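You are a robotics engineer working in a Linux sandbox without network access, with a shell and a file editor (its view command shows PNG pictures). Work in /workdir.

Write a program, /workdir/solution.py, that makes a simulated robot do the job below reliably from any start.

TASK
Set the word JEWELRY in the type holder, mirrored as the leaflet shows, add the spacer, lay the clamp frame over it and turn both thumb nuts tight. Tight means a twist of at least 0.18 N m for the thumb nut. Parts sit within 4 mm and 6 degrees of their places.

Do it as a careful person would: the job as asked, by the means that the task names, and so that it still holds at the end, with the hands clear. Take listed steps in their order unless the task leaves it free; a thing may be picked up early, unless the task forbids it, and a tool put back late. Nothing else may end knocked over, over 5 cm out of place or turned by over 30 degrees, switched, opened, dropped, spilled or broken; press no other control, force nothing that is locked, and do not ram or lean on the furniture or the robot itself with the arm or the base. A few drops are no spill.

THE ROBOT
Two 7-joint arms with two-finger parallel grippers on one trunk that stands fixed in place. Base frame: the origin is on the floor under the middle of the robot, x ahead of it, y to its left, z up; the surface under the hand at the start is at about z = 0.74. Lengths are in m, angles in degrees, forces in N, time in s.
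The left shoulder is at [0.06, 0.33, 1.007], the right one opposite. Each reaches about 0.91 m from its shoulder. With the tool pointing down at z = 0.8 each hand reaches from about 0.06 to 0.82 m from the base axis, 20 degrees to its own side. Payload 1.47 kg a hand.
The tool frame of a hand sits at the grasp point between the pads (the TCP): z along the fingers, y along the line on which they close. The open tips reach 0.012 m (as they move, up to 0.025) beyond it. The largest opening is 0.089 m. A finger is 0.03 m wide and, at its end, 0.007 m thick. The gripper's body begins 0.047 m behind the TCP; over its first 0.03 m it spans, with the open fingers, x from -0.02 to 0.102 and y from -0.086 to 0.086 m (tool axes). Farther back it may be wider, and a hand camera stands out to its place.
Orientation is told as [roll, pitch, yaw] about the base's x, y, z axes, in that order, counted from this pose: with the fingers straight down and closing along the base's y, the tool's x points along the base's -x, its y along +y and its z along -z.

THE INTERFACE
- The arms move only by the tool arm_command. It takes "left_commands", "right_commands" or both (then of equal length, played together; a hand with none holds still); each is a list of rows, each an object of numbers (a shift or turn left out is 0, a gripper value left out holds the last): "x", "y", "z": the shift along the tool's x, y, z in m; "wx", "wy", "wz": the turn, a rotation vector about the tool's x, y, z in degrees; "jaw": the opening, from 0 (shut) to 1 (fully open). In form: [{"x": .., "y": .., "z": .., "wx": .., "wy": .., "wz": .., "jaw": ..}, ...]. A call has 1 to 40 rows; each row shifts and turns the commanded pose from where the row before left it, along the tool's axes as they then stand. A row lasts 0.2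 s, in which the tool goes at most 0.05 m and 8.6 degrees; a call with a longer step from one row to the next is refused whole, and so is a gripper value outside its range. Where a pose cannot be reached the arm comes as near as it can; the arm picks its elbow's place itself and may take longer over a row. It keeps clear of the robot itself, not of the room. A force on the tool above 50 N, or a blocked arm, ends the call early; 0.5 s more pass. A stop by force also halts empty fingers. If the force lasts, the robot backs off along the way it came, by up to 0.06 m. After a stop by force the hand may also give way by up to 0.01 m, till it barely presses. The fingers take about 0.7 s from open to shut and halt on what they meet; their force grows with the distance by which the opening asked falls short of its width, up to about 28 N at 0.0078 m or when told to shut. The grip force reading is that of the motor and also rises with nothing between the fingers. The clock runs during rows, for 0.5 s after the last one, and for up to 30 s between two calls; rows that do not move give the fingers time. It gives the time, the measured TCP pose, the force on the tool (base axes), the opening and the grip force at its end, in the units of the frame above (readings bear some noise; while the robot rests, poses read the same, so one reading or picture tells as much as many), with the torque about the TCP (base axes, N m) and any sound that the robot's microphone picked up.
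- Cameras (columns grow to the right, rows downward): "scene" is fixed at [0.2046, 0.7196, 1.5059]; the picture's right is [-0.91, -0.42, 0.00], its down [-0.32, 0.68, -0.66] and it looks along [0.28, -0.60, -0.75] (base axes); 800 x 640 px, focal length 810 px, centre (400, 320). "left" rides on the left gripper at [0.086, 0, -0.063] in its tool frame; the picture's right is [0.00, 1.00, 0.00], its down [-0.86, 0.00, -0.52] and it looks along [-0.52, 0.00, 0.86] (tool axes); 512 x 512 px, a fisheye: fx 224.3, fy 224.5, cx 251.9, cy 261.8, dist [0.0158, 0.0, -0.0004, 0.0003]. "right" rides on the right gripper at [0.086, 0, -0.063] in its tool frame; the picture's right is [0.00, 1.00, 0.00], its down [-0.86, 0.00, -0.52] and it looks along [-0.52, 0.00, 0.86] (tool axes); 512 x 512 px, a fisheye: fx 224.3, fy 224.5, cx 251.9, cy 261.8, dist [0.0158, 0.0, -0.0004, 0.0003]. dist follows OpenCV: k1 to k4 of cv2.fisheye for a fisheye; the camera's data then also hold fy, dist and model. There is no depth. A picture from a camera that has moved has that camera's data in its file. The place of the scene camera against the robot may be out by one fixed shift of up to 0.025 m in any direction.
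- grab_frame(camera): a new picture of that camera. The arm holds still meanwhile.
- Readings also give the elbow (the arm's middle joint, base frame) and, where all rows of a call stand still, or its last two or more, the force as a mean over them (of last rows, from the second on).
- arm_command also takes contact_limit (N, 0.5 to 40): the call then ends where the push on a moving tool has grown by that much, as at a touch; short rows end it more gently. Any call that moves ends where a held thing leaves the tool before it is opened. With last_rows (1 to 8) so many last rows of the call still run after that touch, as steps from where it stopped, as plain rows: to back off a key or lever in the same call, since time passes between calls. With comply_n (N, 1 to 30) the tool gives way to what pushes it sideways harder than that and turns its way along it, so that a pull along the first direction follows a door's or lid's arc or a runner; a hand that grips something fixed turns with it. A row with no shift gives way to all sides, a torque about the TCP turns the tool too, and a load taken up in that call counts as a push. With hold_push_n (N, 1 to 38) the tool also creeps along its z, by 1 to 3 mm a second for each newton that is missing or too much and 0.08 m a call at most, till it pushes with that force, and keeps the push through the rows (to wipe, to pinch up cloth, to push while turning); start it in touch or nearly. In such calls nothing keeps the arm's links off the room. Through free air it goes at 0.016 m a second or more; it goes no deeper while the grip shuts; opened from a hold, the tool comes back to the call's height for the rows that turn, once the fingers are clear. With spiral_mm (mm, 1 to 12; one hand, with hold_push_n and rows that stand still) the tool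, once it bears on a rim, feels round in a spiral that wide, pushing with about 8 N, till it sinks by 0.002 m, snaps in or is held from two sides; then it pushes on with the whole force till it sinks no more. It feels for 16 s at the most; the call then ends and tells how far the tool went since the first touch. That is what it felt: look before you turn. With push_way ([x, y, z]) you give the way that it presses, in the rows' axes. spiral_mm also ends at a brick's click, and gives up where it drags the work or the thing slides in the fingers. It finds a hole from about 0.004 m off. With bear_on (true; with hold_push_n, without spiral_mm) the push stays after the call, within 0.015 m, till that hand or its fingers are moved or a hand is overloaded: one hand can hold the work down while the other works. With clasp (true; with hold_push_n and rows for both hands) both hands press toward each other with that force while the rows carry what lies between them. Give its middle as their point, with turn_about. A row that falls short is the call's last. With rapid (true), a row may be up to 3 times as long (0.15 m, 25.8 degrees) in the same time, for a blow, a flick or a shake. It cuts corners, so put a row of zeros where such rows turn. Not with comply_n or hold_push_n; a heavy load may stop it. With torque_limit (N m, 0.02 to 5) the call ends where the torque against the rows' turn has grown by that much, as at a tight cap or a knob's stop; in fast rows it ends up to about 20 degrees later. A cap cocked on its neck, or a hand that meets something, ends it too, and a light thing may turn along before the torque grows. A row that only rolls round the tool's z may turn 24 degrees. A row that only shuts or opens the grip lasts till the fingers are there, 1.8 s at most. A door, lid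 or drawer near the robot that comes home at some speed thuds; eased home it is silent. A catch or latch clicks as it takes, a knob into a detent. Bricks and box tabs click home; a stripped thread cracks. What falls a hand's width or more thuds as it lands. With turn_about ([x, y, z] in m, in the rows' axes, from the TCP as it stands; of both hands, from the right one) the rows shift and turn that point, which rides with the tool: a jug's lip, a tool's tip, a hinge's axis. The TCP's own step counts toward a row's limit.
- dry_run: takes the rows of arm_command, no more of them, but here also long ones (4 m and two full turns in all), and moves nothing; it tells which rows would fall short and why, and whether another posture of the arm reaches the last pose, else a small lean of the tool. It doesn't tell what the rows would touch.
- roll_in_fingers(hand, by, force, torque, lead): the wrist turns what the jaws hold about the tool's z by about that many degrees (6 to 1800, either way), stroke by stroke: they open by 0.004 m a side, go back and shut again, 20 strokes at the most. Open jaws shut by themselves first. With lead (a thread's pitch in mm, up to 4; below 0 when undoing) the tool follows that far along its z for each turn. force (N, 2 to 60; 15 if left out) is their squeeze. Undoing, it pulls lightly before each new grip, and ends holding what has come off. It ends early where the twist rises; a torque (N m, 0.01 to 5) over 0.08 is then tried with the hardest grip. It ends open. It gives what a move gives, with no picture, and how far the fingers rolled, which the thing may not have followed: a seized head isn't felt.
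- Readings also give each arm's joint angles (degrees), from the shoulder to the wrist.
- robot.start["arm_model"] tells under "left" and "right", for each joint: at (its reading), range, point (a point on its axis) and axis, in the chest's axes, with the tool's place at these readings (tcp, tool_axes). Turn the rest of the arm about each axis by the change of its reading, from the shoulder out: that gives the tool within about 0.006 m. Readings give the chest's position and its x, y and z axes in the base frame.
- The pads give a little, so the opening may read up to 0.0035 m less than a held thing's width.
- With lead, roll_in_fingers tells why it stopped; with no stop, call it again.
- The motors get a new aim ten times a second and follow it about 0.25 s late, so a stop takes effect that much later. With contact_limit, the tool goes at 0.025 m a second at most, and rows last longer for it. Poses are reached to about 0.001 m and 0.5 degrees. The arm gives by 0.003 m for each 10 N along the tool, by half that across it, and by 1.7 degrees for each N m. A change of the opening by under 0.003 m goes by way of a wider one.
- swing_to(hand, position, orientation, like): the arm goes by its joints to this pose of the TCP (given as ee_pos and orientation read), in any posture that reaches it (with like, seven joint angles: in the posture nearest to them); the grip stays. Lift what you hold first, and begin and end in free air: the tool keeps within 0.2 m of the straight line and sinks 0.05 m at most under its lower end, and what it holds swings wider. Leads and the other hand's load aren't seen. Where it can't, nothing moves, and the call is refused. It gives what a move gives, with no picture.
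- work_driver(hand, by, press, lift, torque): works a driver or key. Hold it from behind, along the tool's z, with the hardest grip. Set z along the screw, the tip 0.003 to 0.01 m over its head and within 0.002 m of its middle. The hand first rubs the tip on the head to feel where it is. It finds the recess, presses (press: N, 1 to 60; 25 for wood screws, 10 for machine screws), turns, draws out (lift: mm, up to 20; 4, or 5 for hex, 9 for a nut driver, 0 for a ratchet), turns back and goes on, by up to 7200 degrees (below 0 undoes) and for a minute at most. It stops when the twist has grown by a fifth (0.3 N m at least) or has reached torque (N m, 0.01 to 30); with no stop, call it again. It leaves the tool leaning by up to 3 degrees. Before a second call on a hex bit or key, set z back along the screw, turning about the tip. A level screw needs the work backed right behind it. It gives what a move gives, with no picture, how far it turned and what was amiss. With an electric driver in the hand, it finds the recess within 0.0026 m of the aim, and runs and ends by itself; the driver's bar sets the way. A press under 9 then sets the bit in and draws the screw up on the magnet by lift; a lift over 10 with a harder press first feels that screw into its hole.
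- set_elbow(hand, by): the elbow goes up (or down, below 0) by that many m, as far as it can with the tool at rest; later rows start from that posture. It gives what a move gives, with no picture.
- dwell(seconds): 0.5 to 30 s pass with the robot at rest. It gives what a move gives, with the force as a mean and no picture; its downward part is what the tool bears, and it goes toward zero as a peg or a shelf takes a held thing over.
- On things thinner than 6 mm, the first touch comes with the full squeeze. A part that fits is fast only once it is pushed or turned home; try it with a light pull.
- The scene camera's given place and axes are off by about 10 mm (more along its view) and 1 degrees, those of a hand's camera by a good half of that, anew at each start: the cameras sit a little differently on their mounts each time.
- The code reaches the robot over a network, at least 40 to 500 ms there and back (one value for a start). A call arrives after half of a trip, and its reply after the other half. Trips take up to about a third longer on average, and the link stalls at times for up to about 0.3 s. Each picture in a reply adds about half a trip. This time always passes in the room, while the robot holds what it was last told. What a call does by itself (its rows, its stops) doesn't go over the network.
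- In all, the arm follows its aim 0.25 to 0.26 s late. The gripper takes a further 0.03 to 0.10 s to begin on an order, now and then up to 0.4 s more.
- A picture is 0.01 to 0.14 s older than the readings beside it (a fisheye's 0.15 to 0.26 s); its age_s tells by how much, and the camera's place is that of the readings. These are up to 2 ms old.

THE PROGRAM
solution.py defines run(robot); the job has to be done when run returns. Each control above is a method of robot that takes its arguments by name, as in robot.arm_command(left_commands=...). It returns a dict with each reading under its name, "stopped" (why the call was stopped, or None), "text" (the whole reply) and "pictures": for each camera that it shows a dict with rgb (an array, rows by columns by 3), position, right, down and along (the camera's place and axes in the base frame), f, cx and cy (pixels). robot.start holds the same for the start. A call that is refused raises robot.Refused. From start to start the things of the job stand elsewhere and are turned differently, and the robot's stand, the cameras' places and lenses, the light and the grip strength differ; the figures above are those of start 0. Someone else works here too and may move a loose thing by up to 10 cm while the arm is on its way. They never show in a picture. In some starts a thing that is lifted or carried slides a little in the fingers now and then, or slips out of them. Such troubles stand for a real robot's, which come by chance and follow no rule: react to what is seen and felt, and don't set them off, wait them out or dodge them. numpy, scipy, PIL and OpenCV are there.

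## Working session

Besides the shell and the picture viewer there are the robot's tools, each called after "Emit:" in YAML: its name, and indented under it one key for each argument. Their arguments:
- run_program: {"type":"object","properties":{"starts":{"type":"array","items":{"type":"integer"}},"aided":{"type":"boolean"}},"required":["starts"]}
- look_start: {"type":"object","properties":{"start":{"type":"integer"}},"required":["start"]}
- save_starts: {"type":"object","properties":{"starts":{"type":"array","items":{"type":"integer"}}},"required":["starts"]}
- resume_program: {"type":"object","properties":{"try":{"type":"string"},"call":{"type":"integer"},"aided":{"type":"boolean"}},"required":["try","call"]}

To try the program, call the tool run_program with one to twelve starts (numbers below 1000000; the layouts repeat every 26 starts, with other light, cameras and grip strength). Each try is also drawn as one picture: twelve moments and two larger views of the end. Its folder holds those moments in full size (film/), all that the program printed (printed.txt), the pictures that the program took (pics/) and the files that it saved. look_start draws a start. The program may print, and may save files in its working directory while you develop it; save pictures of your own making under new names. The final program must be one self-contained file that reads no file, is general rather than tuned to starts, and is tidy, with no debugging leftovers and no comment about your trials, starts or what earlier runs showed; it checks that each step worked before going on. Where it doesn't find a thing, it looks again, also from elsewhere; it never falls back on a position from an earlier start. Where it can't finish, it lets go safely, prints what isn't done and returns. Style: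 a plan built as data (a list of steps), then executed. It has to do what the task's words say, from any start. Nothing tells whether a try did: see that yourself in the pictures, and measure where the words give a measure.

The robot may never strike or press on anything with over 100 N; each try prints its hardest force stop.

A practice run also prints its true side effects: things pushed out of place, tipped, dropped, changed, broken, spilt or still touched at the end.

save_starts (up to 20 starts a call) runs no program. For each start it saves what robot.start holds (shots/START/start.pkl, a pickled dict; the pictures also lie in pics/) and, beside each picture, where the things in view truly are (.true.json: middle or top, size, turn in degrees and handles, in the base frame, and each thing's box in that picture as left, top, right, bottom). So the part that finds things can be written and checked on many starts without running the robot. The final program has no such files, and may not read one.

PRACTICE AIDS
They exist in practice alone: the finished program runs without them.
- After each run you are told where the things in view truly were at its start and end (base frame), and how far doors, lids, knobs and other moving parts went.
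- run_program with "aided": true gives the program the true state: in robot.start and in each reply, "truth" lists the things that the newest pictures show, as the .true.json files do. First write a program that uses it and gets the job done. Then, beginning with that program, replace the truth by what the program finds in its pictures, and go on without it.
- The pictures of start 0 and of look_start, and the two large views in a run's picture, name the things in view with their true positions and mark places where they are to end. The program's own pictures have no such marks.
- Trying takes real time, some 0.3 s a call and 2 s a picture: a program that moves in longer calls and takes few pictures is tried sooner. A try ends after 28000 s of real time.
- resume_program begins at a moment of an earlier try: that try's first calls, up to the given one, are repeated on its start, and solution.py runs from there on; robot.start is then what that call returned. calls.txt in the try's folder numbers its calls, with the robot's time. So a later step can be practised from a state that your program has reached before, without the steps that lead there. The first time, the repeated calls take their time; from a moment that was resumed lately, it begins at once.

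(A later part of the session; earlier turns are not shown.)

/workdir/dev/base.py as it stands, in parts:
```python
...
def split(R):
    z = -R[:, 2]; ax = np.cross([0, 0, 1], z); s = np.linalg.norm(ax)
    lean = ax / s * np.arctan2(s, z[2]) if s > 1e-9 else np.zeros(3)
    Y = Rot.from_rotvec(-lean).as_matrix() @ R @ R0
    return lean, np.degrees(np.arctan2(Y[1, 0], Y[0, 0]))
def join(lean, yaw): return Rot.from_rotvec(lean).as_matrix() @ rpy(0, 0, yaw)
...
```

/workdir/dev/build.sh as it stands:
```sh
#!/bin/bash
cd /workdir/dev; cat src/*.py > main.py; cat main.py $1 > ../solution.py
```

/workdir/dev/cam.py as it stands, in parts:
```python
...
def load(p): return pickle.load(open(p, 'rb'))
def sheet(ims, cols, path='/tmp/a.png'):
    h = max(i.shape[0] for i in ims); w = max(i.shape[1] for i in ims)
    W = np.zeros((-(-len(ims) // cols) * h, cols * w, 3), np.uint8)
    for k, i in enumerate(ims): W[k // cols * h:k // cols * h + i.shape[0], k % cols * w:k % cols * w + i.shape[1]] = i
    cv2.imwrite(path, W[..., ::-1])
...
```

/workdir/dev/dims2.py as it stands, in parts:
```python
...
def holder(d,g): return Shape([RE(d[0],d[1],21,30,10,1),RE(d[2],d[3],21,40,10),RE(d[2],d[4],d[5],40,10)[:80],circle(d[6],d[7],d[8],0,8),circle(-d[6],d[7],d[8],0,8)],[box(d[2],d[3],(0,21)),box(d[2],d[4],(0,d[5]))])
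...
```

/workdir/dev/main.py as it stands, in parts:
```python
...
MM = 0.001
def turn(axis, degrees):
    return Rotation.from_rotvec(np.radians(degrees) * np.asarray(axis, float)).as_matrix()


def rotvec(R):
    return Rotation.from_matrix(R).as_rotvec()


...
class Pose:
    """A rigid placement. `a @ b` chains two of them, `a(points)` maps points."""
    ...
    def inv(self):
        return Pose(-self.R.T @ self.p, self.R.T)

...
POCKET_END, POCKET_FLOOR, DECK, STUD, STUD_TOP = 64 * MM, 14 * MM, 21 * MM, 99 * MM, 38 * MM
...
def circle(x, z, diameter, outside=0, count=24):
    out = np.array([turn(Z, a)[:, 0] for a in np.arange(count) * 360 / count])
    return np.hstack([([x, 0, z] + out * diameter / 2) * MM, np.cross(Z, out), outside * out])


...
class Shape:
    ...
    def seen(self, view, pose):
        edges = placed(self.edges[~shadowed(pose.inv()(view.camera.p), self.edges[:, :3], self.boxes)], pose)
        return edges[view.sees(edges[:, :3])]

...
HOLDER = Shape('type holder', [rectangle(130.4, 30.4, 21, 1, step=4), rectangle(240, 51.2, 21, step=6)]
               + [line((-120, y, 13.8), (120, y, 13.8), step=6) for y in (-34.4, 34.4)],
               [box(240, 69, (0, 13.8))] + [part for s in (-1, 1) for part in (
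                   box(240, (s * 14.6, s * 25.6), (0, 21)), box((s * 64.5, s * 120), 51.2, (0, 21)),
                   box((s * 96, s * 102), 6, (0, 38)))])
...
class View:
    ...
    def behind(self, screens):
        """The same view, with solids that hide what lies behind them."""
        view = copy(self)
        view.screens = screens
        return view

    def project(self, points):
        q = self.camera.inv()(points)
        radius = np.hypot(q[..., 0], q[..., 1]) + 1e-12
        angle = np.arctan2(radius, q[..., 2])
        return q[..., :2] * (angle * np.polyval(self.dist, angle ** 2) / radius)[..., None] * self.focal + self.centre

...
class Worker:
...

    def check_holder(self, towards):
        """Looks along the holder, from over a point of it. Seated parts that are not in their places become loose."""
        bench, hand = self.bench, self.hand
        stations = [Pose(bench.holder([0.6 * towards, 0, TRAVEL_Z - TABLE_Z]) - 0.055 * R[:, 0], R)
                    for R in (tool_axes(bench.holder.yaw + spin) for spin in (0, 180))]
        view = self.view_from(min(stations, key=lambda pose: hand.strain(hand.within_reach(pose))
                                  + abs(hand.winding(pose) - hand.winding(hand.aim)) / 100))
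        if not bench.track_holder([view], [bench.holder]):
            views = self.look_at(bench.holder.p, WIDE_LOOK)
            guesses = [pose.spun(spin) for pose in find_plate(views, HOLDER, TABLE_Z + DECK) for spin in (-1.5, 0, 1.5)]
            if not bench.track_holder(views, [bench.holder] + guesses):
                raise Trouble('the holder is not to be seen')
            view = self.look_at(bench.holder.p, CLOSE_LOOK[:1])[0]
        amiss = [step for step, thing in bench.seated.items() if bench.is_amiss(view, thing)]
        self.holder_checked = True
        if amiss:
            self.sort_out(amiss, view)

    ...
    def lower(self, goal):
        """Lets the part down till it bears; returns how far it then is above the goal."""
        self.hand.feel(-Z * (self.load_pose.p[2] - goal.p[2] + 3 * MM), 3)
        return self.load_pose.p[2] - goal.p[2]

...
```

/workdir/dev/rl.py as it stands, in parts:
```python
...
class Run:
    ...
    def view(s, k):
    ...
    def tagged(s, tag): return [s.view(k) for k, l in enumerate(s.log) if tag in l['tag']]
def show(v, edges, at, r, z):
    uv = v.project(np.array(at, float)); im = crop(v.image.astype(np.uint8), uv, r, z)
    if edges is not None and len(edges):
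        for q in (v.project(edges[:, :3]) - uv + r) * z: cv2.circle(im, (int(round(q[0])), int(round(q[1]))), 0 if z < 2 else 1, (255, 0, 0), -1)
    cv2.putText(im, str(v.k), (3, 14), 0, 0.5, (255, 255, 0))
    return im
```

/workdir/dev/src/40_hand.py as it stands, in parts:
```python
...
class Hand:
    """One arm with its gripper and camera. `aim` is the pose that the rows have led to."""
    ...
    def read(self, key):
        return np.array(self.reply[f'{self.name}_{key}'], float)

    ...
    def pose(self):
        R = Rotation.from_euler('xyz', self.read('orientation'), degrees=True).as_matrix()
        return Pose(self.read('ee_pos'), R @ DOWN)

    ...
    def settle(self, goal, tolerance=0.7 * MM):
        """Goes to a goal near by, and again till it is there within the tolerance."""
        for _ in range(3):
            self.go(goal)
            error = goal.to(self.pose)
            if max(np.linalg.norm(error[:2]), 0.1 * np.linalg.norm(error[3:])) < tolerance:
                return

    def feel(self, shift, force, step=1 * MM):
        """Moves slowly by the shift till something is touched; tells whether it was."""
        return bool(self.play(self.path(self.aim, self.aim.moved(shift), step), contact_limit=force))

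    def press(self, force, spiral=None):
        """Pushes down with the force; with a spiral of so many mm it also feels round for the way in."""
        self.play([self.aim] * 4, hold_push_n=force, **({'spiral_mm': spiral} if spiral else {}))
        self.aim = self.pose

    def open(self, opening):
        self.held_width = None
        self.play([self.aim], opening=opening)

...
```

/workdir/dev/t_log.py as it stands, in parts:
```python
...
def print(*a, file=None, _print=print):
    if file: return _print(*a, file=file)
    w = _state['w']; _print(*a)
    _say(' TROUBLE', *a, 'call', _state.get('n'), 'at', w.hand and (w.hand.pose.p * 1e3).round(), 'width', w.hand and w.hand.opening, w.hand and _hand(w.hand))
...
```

```bash
cd /workdir/runs; head -60 010_start3/log.txt | cut -c1-260; echo ......; grep -n -A14 -B8 TROUBLE 010_start10/log.txt | cut -c1-260
```

```text
   0.0 STEP set the letter J at place 1 call None
   0.0  swing left F[-0.4  0.  -0.1] J[  74  -48  -42  127  -29   92 -138]
   2.4  swing right F[0.2 0.3 0.1] J[  30    0    4  105    0   75 -146]
   4.2  survey [0. 0. 0.]
  60.5  swing right F[ 0.4 -0.1  0.2] J[ 56 -43 -61 130 -38  78 -77]
  77.5  holder [533.7  50.1 740. ] -89.88 clamp frame 0.68 t0; letter F 0.81 t0; thumb nut 0.85 t0; letter Y 0.76 t14; letter W 0.79 t0; letter J 0.83 t0; letter R 0.84 t0; thumb nut 0.71 t6; letter L 0.83 t0; letter P 0.82 t0; letter E 0.79 t0; letter E 0.80 
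 113.5  inspect letter J -> letter J m0.81 at [616.9 256.6 760.5] y-73 t0 | true off [ 0.1  0.4 -0.5] dy0 t0 view 21
 113.5  pick left w20.9 gap5.0 grip [ 0.   0.  35.1] wind -65 -> -54 pitch 0 -> 0
 119.5   settled [ 0.  -0.2 -0.2 -0.1  0.1  0.1]
 125.0   picked letter J m0.81 at [616.6 256.7 760.5] y-73 t0 width 21.1 hold err [-0.1  0.  -0.2] F[ 0.3 -0.1 -0.8] J[ 11  29  -4 106   3  45 -67]
 128.8   hold kept | true off [ 0.2 -0.3  0.1] dy-0 t0 view 23
 131.9   settled [ 0.1 -0.   0.  -0.   0.  -0. ]
 135.6   felt True [55.4 -0.4 14.2] r[-0. -0. -0.] F[ 0.2 -0.1 -0.2] J[ 32  34   4 101  -3  45 -53]
 139.1   felt True [57.8 -0.6 14.1] r[ 0.1 -0.  -0. ] F[ 0.9  1.2 -0.2] J[ 32  34   4 101  -3  45 -52]
 143.4  checked 1 holder [533.7  50.1] -89.9 [([0.534, 0.05], -90.0)] | true off [-0.9 -0.  -0.5] dy-0 t0 view 24
 143.4 STEP set the letter E at place 2 call 66
 149.4  inspect letter E -> letter E m0.81 at [715.1 257.7 752.5] y179 t0 | true off [-0.1  0.3 -0.5] dy-0 t0 view 26
 149.4  RESTAGE letter E m0.81 at [715.1 257.7 752.5] y179 t0 1
 149.4  pick left w14.5 gap5.0 grip [ 0.   0.  35.6] wind -84 -> -100 pitch 0 -> 0
 154.9   settled [-0.  -0.1  1.4 -0.1  0.3 -0.2]
 160.0   picked letter E m0.81 at [714.6 258.1 752.5] y-180 t0 width 14.9 hold err [0.8 0.  0.6] F[ 0.1 -0.3 -1.2] J[  7  48  -1  75   1  57 -84]
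 164.5  TROUBLE Trying again: the part has slipped out of the fingers. call 77 at [398. 121. 833.] width 0.0 F[-0.3  0.1  0.3] J[  19   -1   12  143    0   38 -100]
 164.5  WIDE LOOK
 174.5    noted letter E m0.85 at [456.7 143.6 752.5] y147 t0 | true off [ 0.3  0.4 -0.5] dy-1 t0
 179.0  checked 1 holder [533.7  50.1] -89.9 [([0.534, 0.05], -90.0)] | true off [-0.9 -0.  -0.5] dy-0 t0 view 32
 179.0 STEP set the letter E at place 2 call 87
 185.3  inspect letter E -> letter E m0.81 at [457.4 143.8 752.5] y146 t0 | true off [-0.4  0.2 -0.5] dy0 t0 view 34
 185.3  pick right w20.9 gap5.0 grip [-9.6  0.  35.1] wind 83 -> -54 pitch 0 -> 0
 198.2   settled [ 1.4 -0.1  0.4 -0.1 -0.4  0. ]
 203.3   picked letter E m0.81 at [457.2 143.9 752.5] y146 t0 width 20.9 hold err [-0.3  0.   1.3] F[ 0.1 -1.2 -1. ] J[ 32  42  22  89 -19  52  94]
 208.2   hold CHANGED [  3.6   0.1  12.3   0.  -34.9  -0. ] | true off [  0.4 -10.4  15.1] dy0 t0 view 36
 208.2  TROUBLE Trying again: the letter E has slid too far in the fingers. call 102 at [534.  17. 835.] width 0.0209 F[-0.3  0.5  0.6] J[ -1  40  46  96 -33  58 -33]
 211.2   hold CHANGED [-7.6  0.  11.3 -0.  -5.7  0. ] | true off [-10.1 -13.2  21.1] dy0 t29 view 37
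 213.3   felt False [ -64.2 -138.5    4.8] r[ -3.3 -10.5 -37.1] F[ 0.4 -0.3 -1.2] J[ 37  21   7 131 -66  -2  56]
 215.5   felt False [ -66.5 -137.8   -1.2] r[ -3.3 -10.1 -37.1] F[-0.3  0.8 -0.2] J[ 42  22   2 130 -70  -4  61]
 218.1 STEP set the letter E at place 2 call 108
 222.5  swing right F[-0.1 -0.1 -0.3] J[-116   54  118  129  -46   86  -70]
 232.2    noted letter E m0.81 at [379.4  94.3 747.2] y-69 t90 | true off [-0.4  0.7 -0.2] dy122 t90
 232.2  WIDE LOOK
 244.7  inspect letter E -> none  view 43
 249.6  inspect letter E -> letter E m0.81 at [611.1 149.6 752.5] y93 t0 | true off [-0.1  0.4 -0.5] dy0 t0 view 45
 249.6  pick left w20.9 gap5.0 grip [-9.6  0.  35.1] wind 111 -> -56 pitch 0 -> 0
 261.1   settled [ 0.  -0.6  0.3 -0.1  0.1 -0. ]
 266.2   picked letter E m0.81 at [611.  149.4 752.5] y93 t0 width 20.8 hold err [0.1 0.  0. ] F[ 0.7  0.  -1. ] J[ 51  41 -39  98  32  52  93]
 272.5   hold kept | true off [-0.7 -0.7  0.2] dy0 t0 view 47
 275.6   settled [ 0.6 -0.3 -0.1  0.2 -0.2  0.1]
 278.8   felt True [41.1  0.3 14. ] r[0.2 0.2 0.1] F[ 1.   0.  -0.1] J[ 40  32  -7 105   5  44 -60]
 282.6   felt True [44.2  0.8 14.6] r[0.1 0.4 0.1] F[-0.5  1.   0. ] J[ 40  32  -7 104   5  45 -59]
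 287.0  checked 2 holder [533.7  50.1] -89.9 [([0.534, 0.05], -90.0)] | true off [ 1.2 -0.4 -0.5] dy-0 t0 view 48
 287.0 STEP set the letter W at place 3 call 144
 292.3  inspect letter W -> letter W m0.84 at [740.9 378.9 752.5] y-91 t0 | true off [0.1 0.1 0.5] dy1 t0 view 50
 292.3  pick left w20.9 gap5.0 grip [-5.4  0.  35.1] wind 84 -> 122 pitch 0 -> 0
 304.4   settled [ 0.6 -0.1 -1.  -0.2 -0.3 -0.3]
 309.7   picked letter W m0.84 at [741.2 378.6 752.5] y-91 t0 width 21.2 hold err [ 0.4  0.  -0.1] F[ 0.5 -0.1 -1. ] J[ 17  61 -40  63  37  68  68]
 314.8   hold kept | true off [-0.1  0.4  0.1] dy-0 t1 view 52
 316.7   settled [-0.3  0.3  0.6  0.1  0.   0.1]
 320.1   felt True [21.2 -0.3 14.1] r[0.1 0.1 0.1] F[ 0.5 -0.5 -0.3] J[ 71  40 -45 105  36  50  99]
 324.2   felt True [26.1 -0.  14. ] r[ 0.1  0.2 -0. ] F[ 0.1  1.3 -0.8] J[ 71  40 -44 104  36  50 100]
 328.6  checked 3 holder [533.7  50.1] -89.9 [([0.534, 0.05], -90.0)] | true off [ 0.2 -0.5 -0.5] dy-0 t0 view 53
 328.6 STEP set the letter E at place 4 call 166
......
67- 366.1   settled [-0.5  0.   0.4  0.  -0.2  0.2]
68- 367.5   felt True [-10.7  -0.3  24.5] r[ 0.1 -0.1  0.2] F[1.4 0.3 0.9] J[ 23  30  11 106  -8  45 -53]
69- 369.0   pressed [-10.9  -0.   24.4] r[ 0.1 -0.2  0.2] F[-1.9 -0.9  6.2] J[ 23  30  11 106  -8  45 -53]
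70- 371.1   hold kept | true off [  0.3   1.3 -10.5] dy0 t0 view 49
71- 374.7   settled [-0.  -0.4 -0.6  0.1  0.2 -0.1]
72- 376.4   felt True [-10.8  -0.3  24.4] r[-0.1  0.2 -0. ] F[-0.2  0.5 -0.4] J[ 22  30  11 106  -8  45 -53]
73- 393.7     arm_command None ['the right tool went since the first touch: [0.0, -0.0026, 0.0]']
74- 393.7   pressed [-8.5 -0.4 24. ] r[ 0.5  0.4 -1.1] F[ 1.6 -0.6  5.6] J[ 22  29  12 107  -8  44 -51]
75: 393.7  TROUBLE Trying again: the letter L does not go in. call 181 at [533. -32. 799.] width 0.0209 F[ 1.6 -0.6  5.6] J[ 22  29  12 107  -8  44 -51]
76- 396.9   hold CHANGED [  7.    0.   -0.6   0.  -27.3  -0. ] | true off [  8.5  -8.6 -10. ] dy-0 t1 view 50
77- 400.5   felt True [  40.8 -105.8   11. ] r[ 10.3 -25.7  44.9] F[-0.4 -1.  -0.2] J[ 13  14  20 135  -8  33 -96]
78- 401.7   felt True [  40.6 -105.7   11. ] r[ 10.4 -25.7  44.9] F[ 0.8 -0.4  0.2] J[ 13  14  20 135  -8  33 -96]
79- 407.5  checked 4 holder [533.8 -49.9] -89.9 [([0.534, -0.05], -90.0)] | true off [-0.8 -0.7 -0.5] dy-0 t0 view 51
80- 407.5 STEP set the letter L at place 5 call 189
81- 414.7  inspect letter L -> letter L m0.74 at [432.6 -94.6 752.5] y-44 t0 | true off [-0.6 -0.4  0.5] dy-0 t0 view 53
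82- 414.7  pick right w20.9 gap5.0 grip [-10.2   0.   35.1] wind -102 -> -57 pitch 0 -> 0
83- 422.0   settled [-0.5 -0.3 -0.2 -0.   0.1 -0.3]
84- 427.8   picked letter L m0.74 at [432.9 -95.2 752.5] y-44 t0 width 20.7 hold err [ 0.8  0.  -0.1] F[-0.1 -0.7 -1.3] J[  9  12  24 135  -9  33 -95]
85- 430.9   hold kept | true off [-0.5  0.7  0.5] dy-0 t0 view 55
86- 434.5   settled [-0.2  0.3 -0.6  0.1 -0.  -0.3]
87- 437.6   felt True [-10.1  -0.2  14.1] r[ 0.   0.1 -0.3] F[0.1 0.4 0.9] J[ 18  32  16 106 -12  44 -50]
88- 442.0   felt True [-6.7 -0.2 14.5] r[ 0.   0.1 -0.3] F[ 0.9  1.2 -0.7] J[ 18  31  16 107 -12  44 -50]
89- 447.0  checked 5 holder [533.8 -49.9] -89.9 [([0.534, -0.05], -90.0)] | true off [-0.8  0.  -0.5] dy-0 t0 view 56
--
145- 690.6     roll_in_fingers the jaws are shut, and hold nothing ['fingers rolled: 0.0', 'strokes: 0', 'stopped: the jaws are shut, and hold nothing']
146- 690.6   rolled 0.0 [97.8 -6.6 38.8] r[ 0.7  0.2 19.4] w0.0 F[-0.2  0.   0. ] J[48 50 -4 69  4 61  3]
147- 692.9     roll_in_fingers the jaws are shut, and hold nothing ['fingers rolled: 0.0', 'strokes: 0', 'stopped: the jaws are shut, and hold nothing']
148- 692.9   rolled 0.0 [97.8 -6.6 38.8] r[ 0.7  0.2 19.4] w0.0 F[-0.2  0.7 -0.2] J[48 50 -4 69  4 61  3]
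149- 695.1     roll_in_fingers the jaws are shut, and hold nothing ['fingers rolled: 0.0', 'strokes: 0', 'stopped: the jaws are shut, and hold nothing']
150- 695.1   rolled 0.0 [97.8 -6.6 38.8] r[ 0.7  0.2 19.4] w0.0 F[-0.1  0.3  0.1] J[48 50 -4 69  4 61  3]
151- 697.3     roll_in_fingers the jaws are shut, and hold nothing ['fingers rolled: 0.0', 'strokes: 0', 'stopped: the jaws are shut, and hold nothing']
152- 697.3   rolled 0.0 [97.8 -6.6 38.8] r[ 0.7  0.2 19.4] w0.0 F[-0.1  0.4 -0.4] J[48 50 -4 69  4 61  3]
153: 700.1  TROUBLE Trying again: the thumb nut does not come tight. call 321 at [ 529. -149.  825.] width 0.0369 F[0.9 0.2 0.5] J[48 49 -4 68  4 63  3]
154- 703.3  checked 9 holder [534.2 -51.1] -89.8 [([0.534, -0.05], -90.0)] | true off [-0.2  0.1  0.4] dy180 t0 view 81
155- 703.3 STEP tighten the right thumb nut call 323
156- 707.6  swing left F[ 0.6 -0.1 -1.4] J[   4  -19  -22  132   -8   66 -103]
157- 715.3  WIDE LOOK
158- 728.5    noted thumb nut m0.77 at [ 539.9 -216.7  747. ] y-180 t180 | true off [ 0.1  0.7 -0. ] dy148 t180
159- 728.5  inspect thumb nut -> none  view 87
160- 735.8  inspect thumb nut -> thumb nut m0.87 at [ 671.1 -401.9  747. ] y0 t0 | true off [-0.1 -0.1  0. ] dy-122 t0 view 89
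161- 735.8  pick right w26.5 gap5.0 grip [ 0.   0.  28.9] wind 53 -> 50 pitch 0 -> 0
162- 746.1   settled [-0.3 -0.2  0.5 -0.1  0.1  0.3]
163- 751.5   picked thumb nut m0.87 at [ 670.8 -401.9  747. ] y-0 t0 width 26.9 hold err [0.8 0.  0.6] F[ 0.5  0.4 -1.2] J[ 23  47 -39  89  34  56  34]
164- 755.9   hold kept | true off [-0.1  0.4 -0.1] dy-122 t1 view 91
165- 757.9   settled [ 0.4  0.3  0.3  0.2 -0.1  0.1]
166- 760.1   felt True [98.5 -0.1 35.8] r[  0.   -0.2 -59.9] F[-0.2  0.2 -0.4] J[ 56  25 -37 119  22  43  35]
167- 821.5     roll_in_fingers None ['fingers rolled: 1040.0', 'strokes: 7']
```

```bash
cd /workdir/runs; sed -n '58,66p;124,145p' 010_start10/log.txt | cut -c1-260; echo; sed -n '60,72p' 010_start3/log.txt | cut -c1-260; echo; grep -c . 010_start1/log.txt; grep -E "CHANGED|AMISS|TROUBLE|frame|nut|END" 010_start1/log.txt | cut -c1-220; cat ../dev/rl.py
```

```text
 339.2  inspect letter L -> letter L m0.80 at [ 417.3 -161.1  752.5] y-90 t0 | true off [-0.3  0.1 -0.5] dy0 t0 view 45
 339.2  pick right w20.9 gap5.0 grip [-10.2   0.   35.1] wind -63 -> -57 pitch 0 -> 0
 346.2   settled [ 0.4 -0.3  0.2 -0.1 -0.3 -0.2]
 351.7   picked letter L m0.80 at [ 417.1 -161.8  752.5] y-90 t0 width 20.9 hold err [0.  0.  0.1] F[ 0.4 -0.2  0.1] J[ 17   5   9 144  -2  31 -62]
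 355.1   hold kept | true off [  0.2   1.  -10.3] dy0 t1 view 47
 358.7   settled [-0.2 -0.3 -0.2 -0.   0.   0.2]
 360.2   felt True [-10.5   0.1  24.4] r[ 0.  -0.1  0.2] F[-1.  -0.5  0.3] J[ 23  30  11 106  -8  45 -53]
 361.7   pressed [-10.6   0.4  24.3] r[ 0.1 -0.1  0.2] F[-2.  -0.3  7.5] J[ 23  30  11 106  -8  45 -53]
 363.8   hold kept | true off [ -0.6   1.7 -10.5] dy-0 t0 view 48
 590.0   settled [ 0.1 -0.1  0.1  0.1  0.2  0.3]
 595.9   picked clamp frame m0.92 at [ 547.2 -235.9  756.2] y-179 t0 width 44.0 hold err [-0.   0.  -0.2] F[ 0.4  0.2 -0.5] J[ 33  22 -23 122  13  39   0]
 600.3   hold kept | true off [-0.4 -0.4 -0.6] dy180 t0 view 75
 605.3   settled [ 0.  -0.3  0.3 -0.2  0.4 -0.1]
 610.2   felt True [ 0.8  0.4 24.2] r[-0.3 -0.1 -0.1] F[ 0.3 -0.6  0.2] J[ 35  30  -5 109   4  42 -62]
 615.1  checked 9 holder [534.2 -51.1] -89.8 [([0.534, -0.05], -90.0)] | true off [-0.2  0.1  0.4] dy180 t0 view 76
 615.1 STEP tighten the right thumb nut call 294
 619.0  swing right F[-0.1 -1.1 -0.4] J[  11  -20  -28  132  -10   66 -101]
 627.2  inspect thumb nut -> thumb nut m0.91 at [660.7  64.6 747. ] y0 t0 | true off [ 0.3 -0.6  0. ] dy162 t0 view 78
 627.2  pick left w26.5 gap5.0 grip [ 0.   0.  28.9] wind -126 -> -134 pitch 0 -> 0
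 632.7   settled [ 0.6 -0.4  0.5  0.  -0.2  0.3]
 638.0   picked thumb nut m0.91 at [660.9  64.9 747. ] y0 t0 width 26.4 hold err [-0.6  0.  -0.9] F[ 0.3  0.2 -2.3] J[  20   48    6   76   -5   56 -123]
 641.9   hold kept | true off [-0.2  0.1  0.4] dy162 t0 view 80
 646.7   settled [ 0.6 -0.7 -0.6  0.2  0.   0.1]
 648.6   felt True [98.5  0.3 36.9] r[ 0.1  0.3 60.1] F[-1.2  1.5 -0.1] J[  37   52   13   67  -12   62 -128]
 665.8     roll_in_fingers the grip shut on nothing ['fingers rolled: 30.0', 'strokes: 1', 'stopped: the grip shut on nothing']
 665.8   rolled 0.0 [105.2  -6.5  38.8] r[ 0.4  0.3 29.5] w14.5 F[-0.5  0.3  0.4] J[ 52  52 -10  67  10  62  11]
 686.2     roll_in_fingers the grip shut on nothing ['fingers rolled: 190.0', 'strokes: 2', 'stopped: the grip shut on nothing']
 686.2   rolled 0.0 [97.8 -6.6 38.8] r[ 0.7  0.2 19.4] w0.0 F[-0.3 -0.1 -0.1] J[48 50 -4 69  4 61  3]
 688.4     roll_in_fingers the jaws are shut, and hold nothing ['fingers rolled: 0.0', 'strokes: 0', 'stopped: the jaws are shut, and hold nothing']
 688.4   rolled 0.0 [97.8 -6.6 38.8] r[ 0.7  0.2 19.4] w0.0 F[ 1.1 -0.5  0.3] J[48 50 -4 69  4 61  3]
 690.6     roll_in_fingers the jaws are shut, and hold nothing ['fingers rolled: 0.0', 'strokes: 0', 'stopped: the jaws are shut, and hold nothing']

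 328.6 STEP set the letter E at place 4 call 166
 334.8  swing left F[-0.3  0.1 -0.2] J[ 58 -46 -62 130 -40  79 -76]
 343.5  inspect letter E -> letter E m0.78 at [379.4  94.4 747.2] y20 t90 | true off [-0.4  0.6 -0.2] dy33 t90 view 55
 343.5  RESTAGE letter E m0.78 at [379.4  94.4 747.2] y20 t90 1
 343.5  pick right w20.9 gap5.0 grip [-20.5   0.   31.9] wind 0 -> -97 pitch 60 -> -29
 356.4   settled [ 0.4  0.5 -0.1  0.2 -0.1 -0.2]
 361.3   picked letter E m0.78 at [379.2  94.3 747.2] y-22 t90 width 20.6 hold err [1.4 0.  2.1] F[-0.2  0.2 -0.7] J[ 77  44 -25 148  -4 -69  19]
 361.3  TROUBLE Trying again: row 12 steps farther than a row can; nothing moved. call 179 at [366.  76. 788.] width 0.0206 F[-0.2  0.2 -0.7] J[ 77  44 -25 148  -4 -69  19]
 361.3  TROUBLE Trying again: row 12 steps farther than a row can; nothing moved. call 179 at [366.  76. 788.] width 0.0206 F[-0.2  0.2 -0.7] J[ 77  44 -25 148  -4 -69  19]
 361.3  TROUBLE Trying again: row 12 steps farther than a row can; nothing moved. call 179 at [366.  76. 788.] width 0.0206 F[-0.2  0.2 -0.7] J[ 77  44 -25 148  -4 -69  19]
 361.3  TROUBLE Trying again: row 12 steps farther than a row can; nothing moved. call 179 at [366.  76. 788.] width 0.0206 F[-0.2  0.2 -0.7] J[ 77  44 -25 148  -4 -69  19]
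 361.3  TROUBLE Trying again: row 12 steps farther than a row can; nothing moved. call 179 at [366.  76. 788.] width 0.0206 F[-0.2  0.2 -0.7] J[ 77  44 -25 148  -4 -69  19]
 361.3  TROUBLE Trying again: row 12 steps farther than a row can; nothing moved. call 179 at [366.  76. 788.] width 0.0206 F[-0.2  0.2 -0.7] J[ 77  44 -25 148  -4 -69  19]

135
 101.1  holder [533.8 -50.  740. ] -89.93 clamp frame 0.91 t0; thumb nut 0.83 t0; thumb nut 0.83 t0; letter P 0.84 t0; letter F 0.86 t0; letter W 0.80 t0; letter E 0.83 t0; letter R 0.85 t0; letter L 0.79 t0; letter Y 0.
 512.9   hold CHANGED [ 1.7  0.  -1.1  0.   0.5 -0. ] | true off [-0.3 -0.2 -0.8] dy-180 t0 view 62
 526.9 STEP lay the clamp frame over the type call 229
 534.1  inspect clamp frame -> clamp frame m0.96 at [ 624.8 -274.9  756.5] y-177 t0 | true off [ 0.2 -0.1 -0.5] dy180 t0 view 65
 549.4   picked clamp frame m0.96 at [ 624.7 -275.3  756.5] y-177 t0 width 43.9 hold err [0.1 0.  0.1] F[ 0.6 -0.1 -2.1] J[ 33  36 -32 104  24  47 -14]
 569.7 STEP tighten the right thumb nut call 249
 577.4  inspect thumb nut -> thumb nut m0.87 at [ 672.5 -201.5  747. ] y0 t0 | true off [-0.5  0.5 -0. ] dy-70 t0 view 70
 594.5   picked thumb nut m0.87 at [ 671.9 -201.5  747. ] y-0 t0 width 26.4 hold err [-0.1  0.  -0.5] F[ 0.1  0.3 -0.4] J[ 43  51 -43  85  39  59  50]
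 767.8 STEP tighten the left thumb nut call 270
 775.7  inspect thumb nut -> thumb nut m0.83 at [ 381.8 -161.9  747. ] y-0 t0 | true off [ 0.2 -0.1 -0. ] dy-163 t0 view 75
 792.6   picked thumb nut m0.83 at [ 380.8 -161.7  747. ] y-0 t0 width 26.2 hold err [-0.4  0.   0. ] F[-0.1 -0.3 -0.9] J[ -8   1  36 151  -1  29  58]
 974.4 END cpu 28 views 79
import pickle, types, glob, sys, time
from main import *
from cam import sheet, crop
np.set_printoptions(precision=2, suppress=True, linewidth=200)
SHAPES = {s.name: s for s in [*LETTERS.values(), SPACER, NUT, FRAME]}
class Run:
    def __init__(s, name):
        s.dir = f'/workdir/runs/{name}'; s.log = pickle.load(open(s.dir + '/views.pkl', 'rb'))
        s.pics = [p for p in sorted(glob.glob(s.dir + '/pics/*.png'), key=lambda p: int(p.split('/')[-1].split('_')[0])) if not p.split('/')[-1].startswith('000')]
        assert len(s.pics) == len(s.log), (len(s.pics), len(s.log))
    def view(s, k):
        l = s.log[k]; h = Hand(types.SimpleNamespace(start=l['last']), l['hand'])
        h.mount = Pose(*[m for m in s.log if m['hand'] == l['hand']][-1]['mount'])
        v = View(dict(l['pic'], rgb=cv2.imread(s.pics[k])[..., ::-1]), h); v.l = l; v.k = k; v.truth = l['truth']
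        v.holder = l['holder'] and Pose(*l['holder'])
        v.seated = [Thing(SHAPES[n], Pose(*p), 1) for n, p in l['seated'] or []]
        v.loose = [Thing(SHAPES[n], Pose(*p), m) for n, p, m in l['loose'] or []]
        v.load = l['load'] and Thing(SHAPES[l['load'][0]], h.pose @ Pose(*l['load'][1]), 1)
        return v
    def tagged(s, tag): return [s.view(k) for k, l in enumerate(s.log) if tag in l['tag']]
def show(v, edges, at, r, z):
    uv = v.project(np.array(at, float)); im = crop(v.image.astype(np.uint8), uv, r, z)
    if edges is not None and len(edges):
        for q in (v.project(edges[:, :3]) - uv + r) * z: cv2.circle(im, (int(round(q[0])), int(round(q[1]))), 0 if z < 2 else 1, (255, 0, 0), -1)
    cv2.putText(im, str(v.k), (3, 14), 0, 0.5, (255, 255, 0))
    return im
```

```bash
cd /workdir/dev; cat > v2.py <<'EOF'
from rl import *
ims=[]
for name,ks in (('010_start10',[46,47,50,55,80]),('010_start3',[36,37]),('010_start6',[196,199,204])):
    R=Run(name)
    for k in ks:
        v=R.view(k)
        e = v.load and v.load.shape.seen(v, v.load.pose)
        ims.append(show(v,e,v.tool.p+0.02*v.tool.R[:,2],64,3))
sheet(ims,4)
EOF
python v2.py; grep -n "def sheet" -A8 cam.py
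```

```text
28:def sheet(ims, cols, path='/tmp/a.png'):
29-    h = max(i.shape[0] for i in ims); w = max(i.shape[1] for i in ims)
30-    W = np.zeros((-(-len(ims) // cols) * h, cols * w, 3), np.uint8)
31-    for k, i in enumerate(ims): W[k // cols * h:k // cols * h + i.shape[0], k % cols * w:k % cols * w + i.shape[1]] = i
32-    cv2.imwrite(path, W[..., ::-1])
33-def crop(rgb, uv, r, z):
34-    M = np.array([[z, 0, (r - uv[0]) * z], [0, z, (r - uv[1]) * z]], float)
35-    return cv2.warpAffine(rgb, M, (int(2 * r * z), int(2 * r * z)), flags=cv2.INTER_CUBIC)
```

View /tmp/a.png

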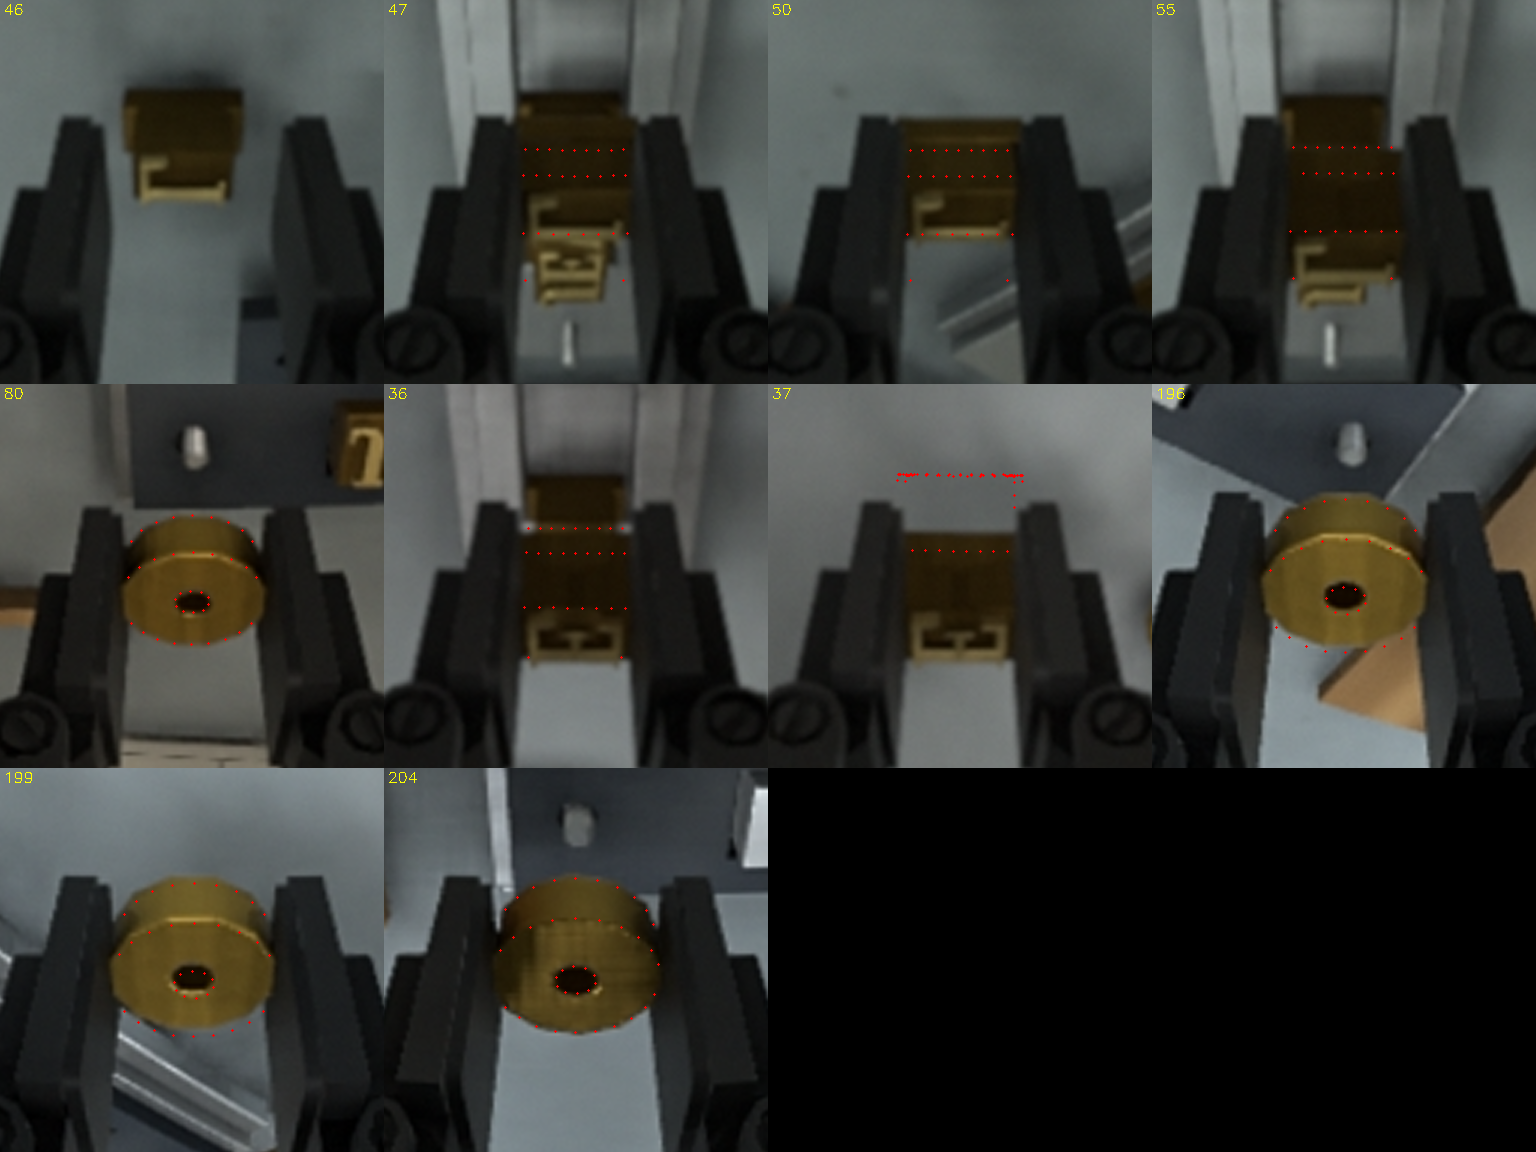

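```bash
cd /workdir/dev; cat > v3.py <<'EOF'
from rl import *
import glob
for d in sorted(glob.glob('/workdir/runs/009_*')+glob.glob('/workdir/runs/010_*')):
    R=Run(d.split('/')[-1]); out=[]
    for v in R.tagged('check_hold'):
        t=v.load
        T=[r for r in v.truth or [] if r['name'].replace(' type','').lower()==t.shape.name.lower()]
        if not T: out.append(f'{v.k} {t.shape.name} no truth'); continue
        r=min(T,key=lambda r: np.linalg.norm(t.middle-r['centre']))
        off=(r['centre']-t.middle)@v.tool.R*1e3
        if np.linalg.norm(off)>1.6 or abs(r['tilt']-t.pose.tilt)>1.5: out.append(f"{v.k} {t.shape.name} {off.round(1)} tilt {r['tilt']} vs {t.pose.tilt:.0f} tool {180-v.tool.tilt:.0f} w {v.opening*1e3:.1f}")
    print(d.split('/')[-1], len(R.tagged('check_hold')), *out, sep='\n   ')
R=Run('010_start6'); ims=[]
for k in (75,80,81,82,183,188):
    v=R.view(k); H=Pose([0.6336,0.0499,0.74],turn(Z,-90.03))
    im=v.image.astype(np.uint8).copy(); im=cv2.resize(im,None,fx=2,fy=2,interpolation=cv2.INTER_CUBIC)
    sc=[(H@v.holder.inv()@t.pose,t.shape.boxes) for t in v.seated]
    for q in v.project(HOLDER.seen(v.behind(sc),H)[:,:3])*2+.5: cv2.circle(im,(int(q[0]),int(q[1])),1,(255,0,0),-1)
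    cv2.putText(im,str(k),(260,30),0,1,(255,255,0)); ims.append(im[:760,250:762] if k in(75,80,183,188) else cv2.resize(im[:760],None,fx=.5,fy=.5))
sheet(ims,3)
EOF
python v3.py
```

```text
009_start0
   12
   65 letter E [ 0.8 -0.5  1.8] tilt 1 vs 0 tool 0 w 20.9
   74 letter L [ 1.4  0.4 11.1] tilt 1 vs 0 tool 0 w 20.9
009_start5
   11
   42 letter W [ 1.  -0.4  3.4] tilt 2 vs 0 tool 0 w 21.2
010_start1
   12
010_start10
   20
   47 letter L [ 1.   0.1 10.4] tilt 1 vs 0 tool 0 w 20.9
   48 letter L [ 1.7 -0.5 10.5] tilt 0 vs 0 tool 0 w 20.9
   49 letter L [ 1.3  0.3 10.5] tilt 0 vs 0 tool 0 w 20.9
   50 letter L [ 0.7 -0.1 10.8] tilt 1 vs 1 tool 1 w 20.9
010_start3
   5
   37 letter E [-10.7   0.1 -14.6] tilt 29 vs 5 tool 30 w 20.9
010_start6
   29
   65 letter Y [0.8 0.2 3.3] tilt 1 vs 0 tool 0 w 20.8
   118 clamp frame [0.6 0.2 4.9] tilt 1 vs 1 tool 1 w 44.2
   197 thumb nut [ 0.1 -0.5  2.2] tilt 1 vs 0 tool 0 w 26.1
   198 thumb nut [-0.2  0.2  2.4] tilt 1 vs 0 tool 0 w 26.1
   199 thumb nut [-0.1  0.   2.3] tilt 1 vs 1 tool 1 w 26.1
```

View /tmp/a.png

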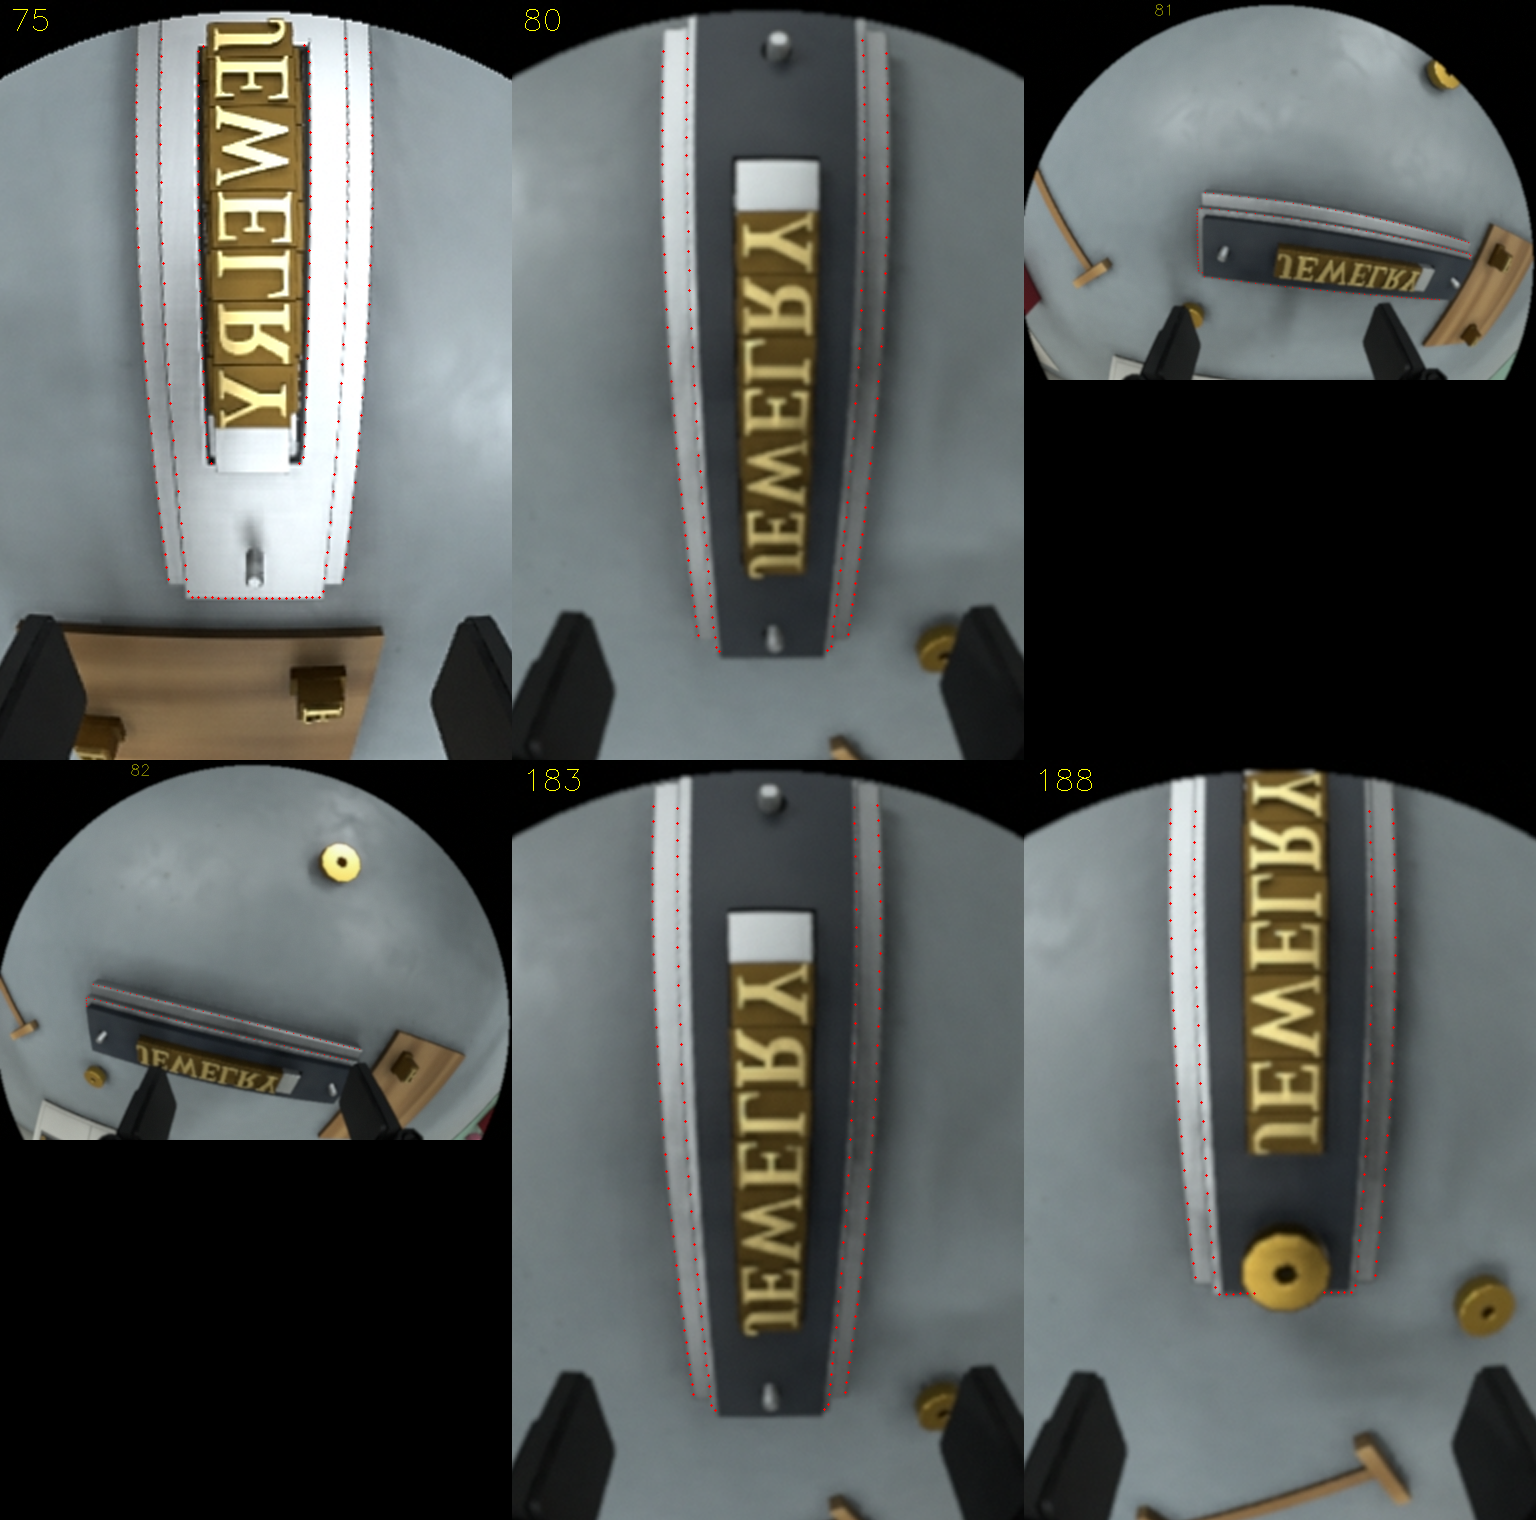

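```bash
cd /workdir/runs; grep -A22 "STEP tighten the right" 010_start1/log.txt | cut -c1-220; sed -n '325,345p' 010_start1/calls.txt | cut -c1-200; grep -n roll 010_start1/calls.txt | cut -c1-200
```

```text
 569.7 STEP tighten the right thumb nut call 249
 577.4  inspect thumb nut -> thumb nut m0.87 at [ 672.5 -201.5  747. ] y0 t0 | true off [-0.5  0.5 -0. ] dy-70 t0 view 70
 577.4  pick right w26.5 gap5.0 grip [ 0.   0.  28.9] wind 71 -> -69 pitch 0 -> 0
 588.8   settled [ 0.2 -0.1  0.8  0.   0.   0.1]
 594.5   picked thumb nut m0.87 at [ 671.9 -201.5  747. ] y-0 t0 width 26.4 hold err [-0.1  0.  -0.5] F[ 0.1  0.3 -0.4] J[ 43  51 -43  85  39  59  50]
 600.5   hold kept | true off [0.5 0.3 0.2] dy-70 t1 view 72
 602.9   settled [-0.  -0.4 -0.4 -0.1 -0.2 -0.1]
 604.9   felt True [99.3  0.3 36.1] r[-0.   0.1 59.9] F[-0.8  0.   1. ] J[ 43  22 -23 119  13  41 -78]
 667.6     roll_in_fingers None ['fingers rolled: 1160.0', 'strokes: 7']
 667.6   rolled 0.0 [98.7  1.2 33.3] r[  0.7  -0.3 -20.7] w40.4 F[0.3 0.  0.2] J[ 58  26 -38 119  23  42 176]
 727.8     roll_in_fingers None ['fingers rolled: 900.0', 'strokes: 6']
 727.8   rolled 0.0 [99.   0.3 30.4] r[  0.2  -0.5 -21.5] w40.4 F[ 0.4  0.5 -1.2] J[ 59  27 -40 118  24  43 175]
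 760.8     roll_in_fingers the twist at the wrist rose to the torque asked for ['fingers rolled: 234.0', 'strokes: 4', 'stopped: the twist at the wrist rose to the torque asked for']
 760.8   rolled 0.26 [99.2  0.8 29.9] r[ -0.3   0.8 -31.5] w39.5 F[-0.3 -0.3 -0.6] J[ 26  22  -5 119   2  40  21]
 767.8  checked 10 holder [533.8 -50. ] -89.9 [([0.534, -0.05], -90.0)] | true off [ 0.1 -0.   0. ] dy13 t0 view 73
 767.8 STEP tighten the left thumb nut call 270
 775.7  inspect thumb nut -> thumb nut m0.83 at [ 381.8 -161.9  747. ] y-0 t0 | true off [ 0.2 -0.1 -0. ] dy-163 t0 view 75
 775.7  pick right w26.5 gap5.0 grip [ 0.   0.  28.9] wind 57 -> -81 pitch 0 -> 0
 786.9   settled [-0.2 -0.2  0.5  0.1  0.2  0.2]
 792.6   picked thumb nut m0.83 at [ 380.8 -161.7  747. ] y-0 t0 width 26.2 hold err [-0.4  0.   0. ] F[-0.1 -0.3 -0.9] J[ -8   1  36 151  -1  29  58]
 798.6   hold kept | true off [ 0.   0.8 -0.2] dy-164 t1 view 77
 803.9   settled [ 0.6  0.3 -0.3 -0.   0.2  0. ]
 806.2   felt True [-98.6   0.4  35.9] r[ 0.2 -0.1 60. ] F[ 0.2  0.3 -0.3] J[  4  47  46  91 -38  59 -60]
325 574.3 s arm_command
326 574.6 s grab_frame
327 575.2 s dry_run
328 577.4 s arm_command
329 577.7 s grab_frame
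330 578.8 s dry_run
331 586.8 s arm_command
332 587.1 s grab_frame
333 588.8 s arm_command
334 591.0 s arm_command
335 592.2 s arm_command
336 594.5 s arm_command
337 594.8 s dry_run
338 600.5 s arm_command
339 600.8 s grab_frame
340 602.9 s arm_command
341 604.9 s arm_command
342 667.6 s roll_in_fingers
343 727.8 s roll_in_fingers
344 760.8 s roll_in_fingers
345 761.8 s arm_command
342:342 667.6 s roll_in_fingers
343:343 727.8 s roll_in_fingers
344:344 760.8 s roll_in_fingers
370:370 868.1 s roll_in_fingers
371:371 928.0 s roll_in_fingers
372:372 963.3 s roll_in_fingers
```

```bash
cd /workdir/dev; cat > mk_exp.py <<'EOF'
import sys, pickle, numpy as np
run, k, body = sys.argv[1], int(sys.argv[2]), open(sys.argv[3]).read()
L = pickle.load(open(f'/workdir/runs/{run}/views.pkl', 'rb')); l = L[k]
P = lambda p: f'Pose({p[0].tolist()}, {p[1].tolist()})'
open('t_exp.py', 'w').write(f'''
np.set_printoptions(precision=1, suppress=True, linewidth=200)
def run(robot):
    out = open('log.txt', 'w', buffering=1)
    say = lambda *a: print(*a, file=out)
    h = Hand(robot, {l['hand']!r}); h.mount = {P(l['mount'])}; H = {P(l['holder'])}; hold = {P(l['load'][1])}
    def where():
        p = H.inv() @ h.pose @ hold
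        return '%s r%s F%s T%s w%.1f' % (p.p * 1e3, np.degrees(rotvec(turn(Z, -p.yaw) @ p.R))[:2], h.read('contact_force') @ H.R, h.read('wrist_torque').round(2).tolist(), h.opening * 1e3)
''' + ''.join('    ' + x + '\n' for x in body.split('\n')))
EOF
cat > e1.txt <<'EOF'
R0 = (h.pose @ hold).R; R0 = turn(Z, Pose(R=R0).yaw)
for dx, dy in [(0,0),(.6,0),(1.0,0),(1.4,0),(2,0),(3,0),(-.6,0),(-1.0,0),(-1.4,0),(-2,0),(0,.6),(0,1),(0,1.4),(0,2),(0,-.6),(0,-1),(0,-1.4),(0,-2)]:
    g = Pose(H([STUD + dx * MM, dy * MM, 0.040]), R0) @ hold.inv()
    h.settle(g, 0.3 * MM); a = (H.inv() @ h.pose @ hold).p * 1e3
    h.feel(-Z * 0.008, 3); b = where()
    h.press(5); say((dx, dy), a, '| felt', b, '\n                         | pressed', where())
    s = h.feel(Z * 0.005, 4); say('                         | up', s, where())
EOF
python mk_exp.py 010_start1 72 e1.txt; ./build.sh t_exp.py
```

```text
(no output)
```

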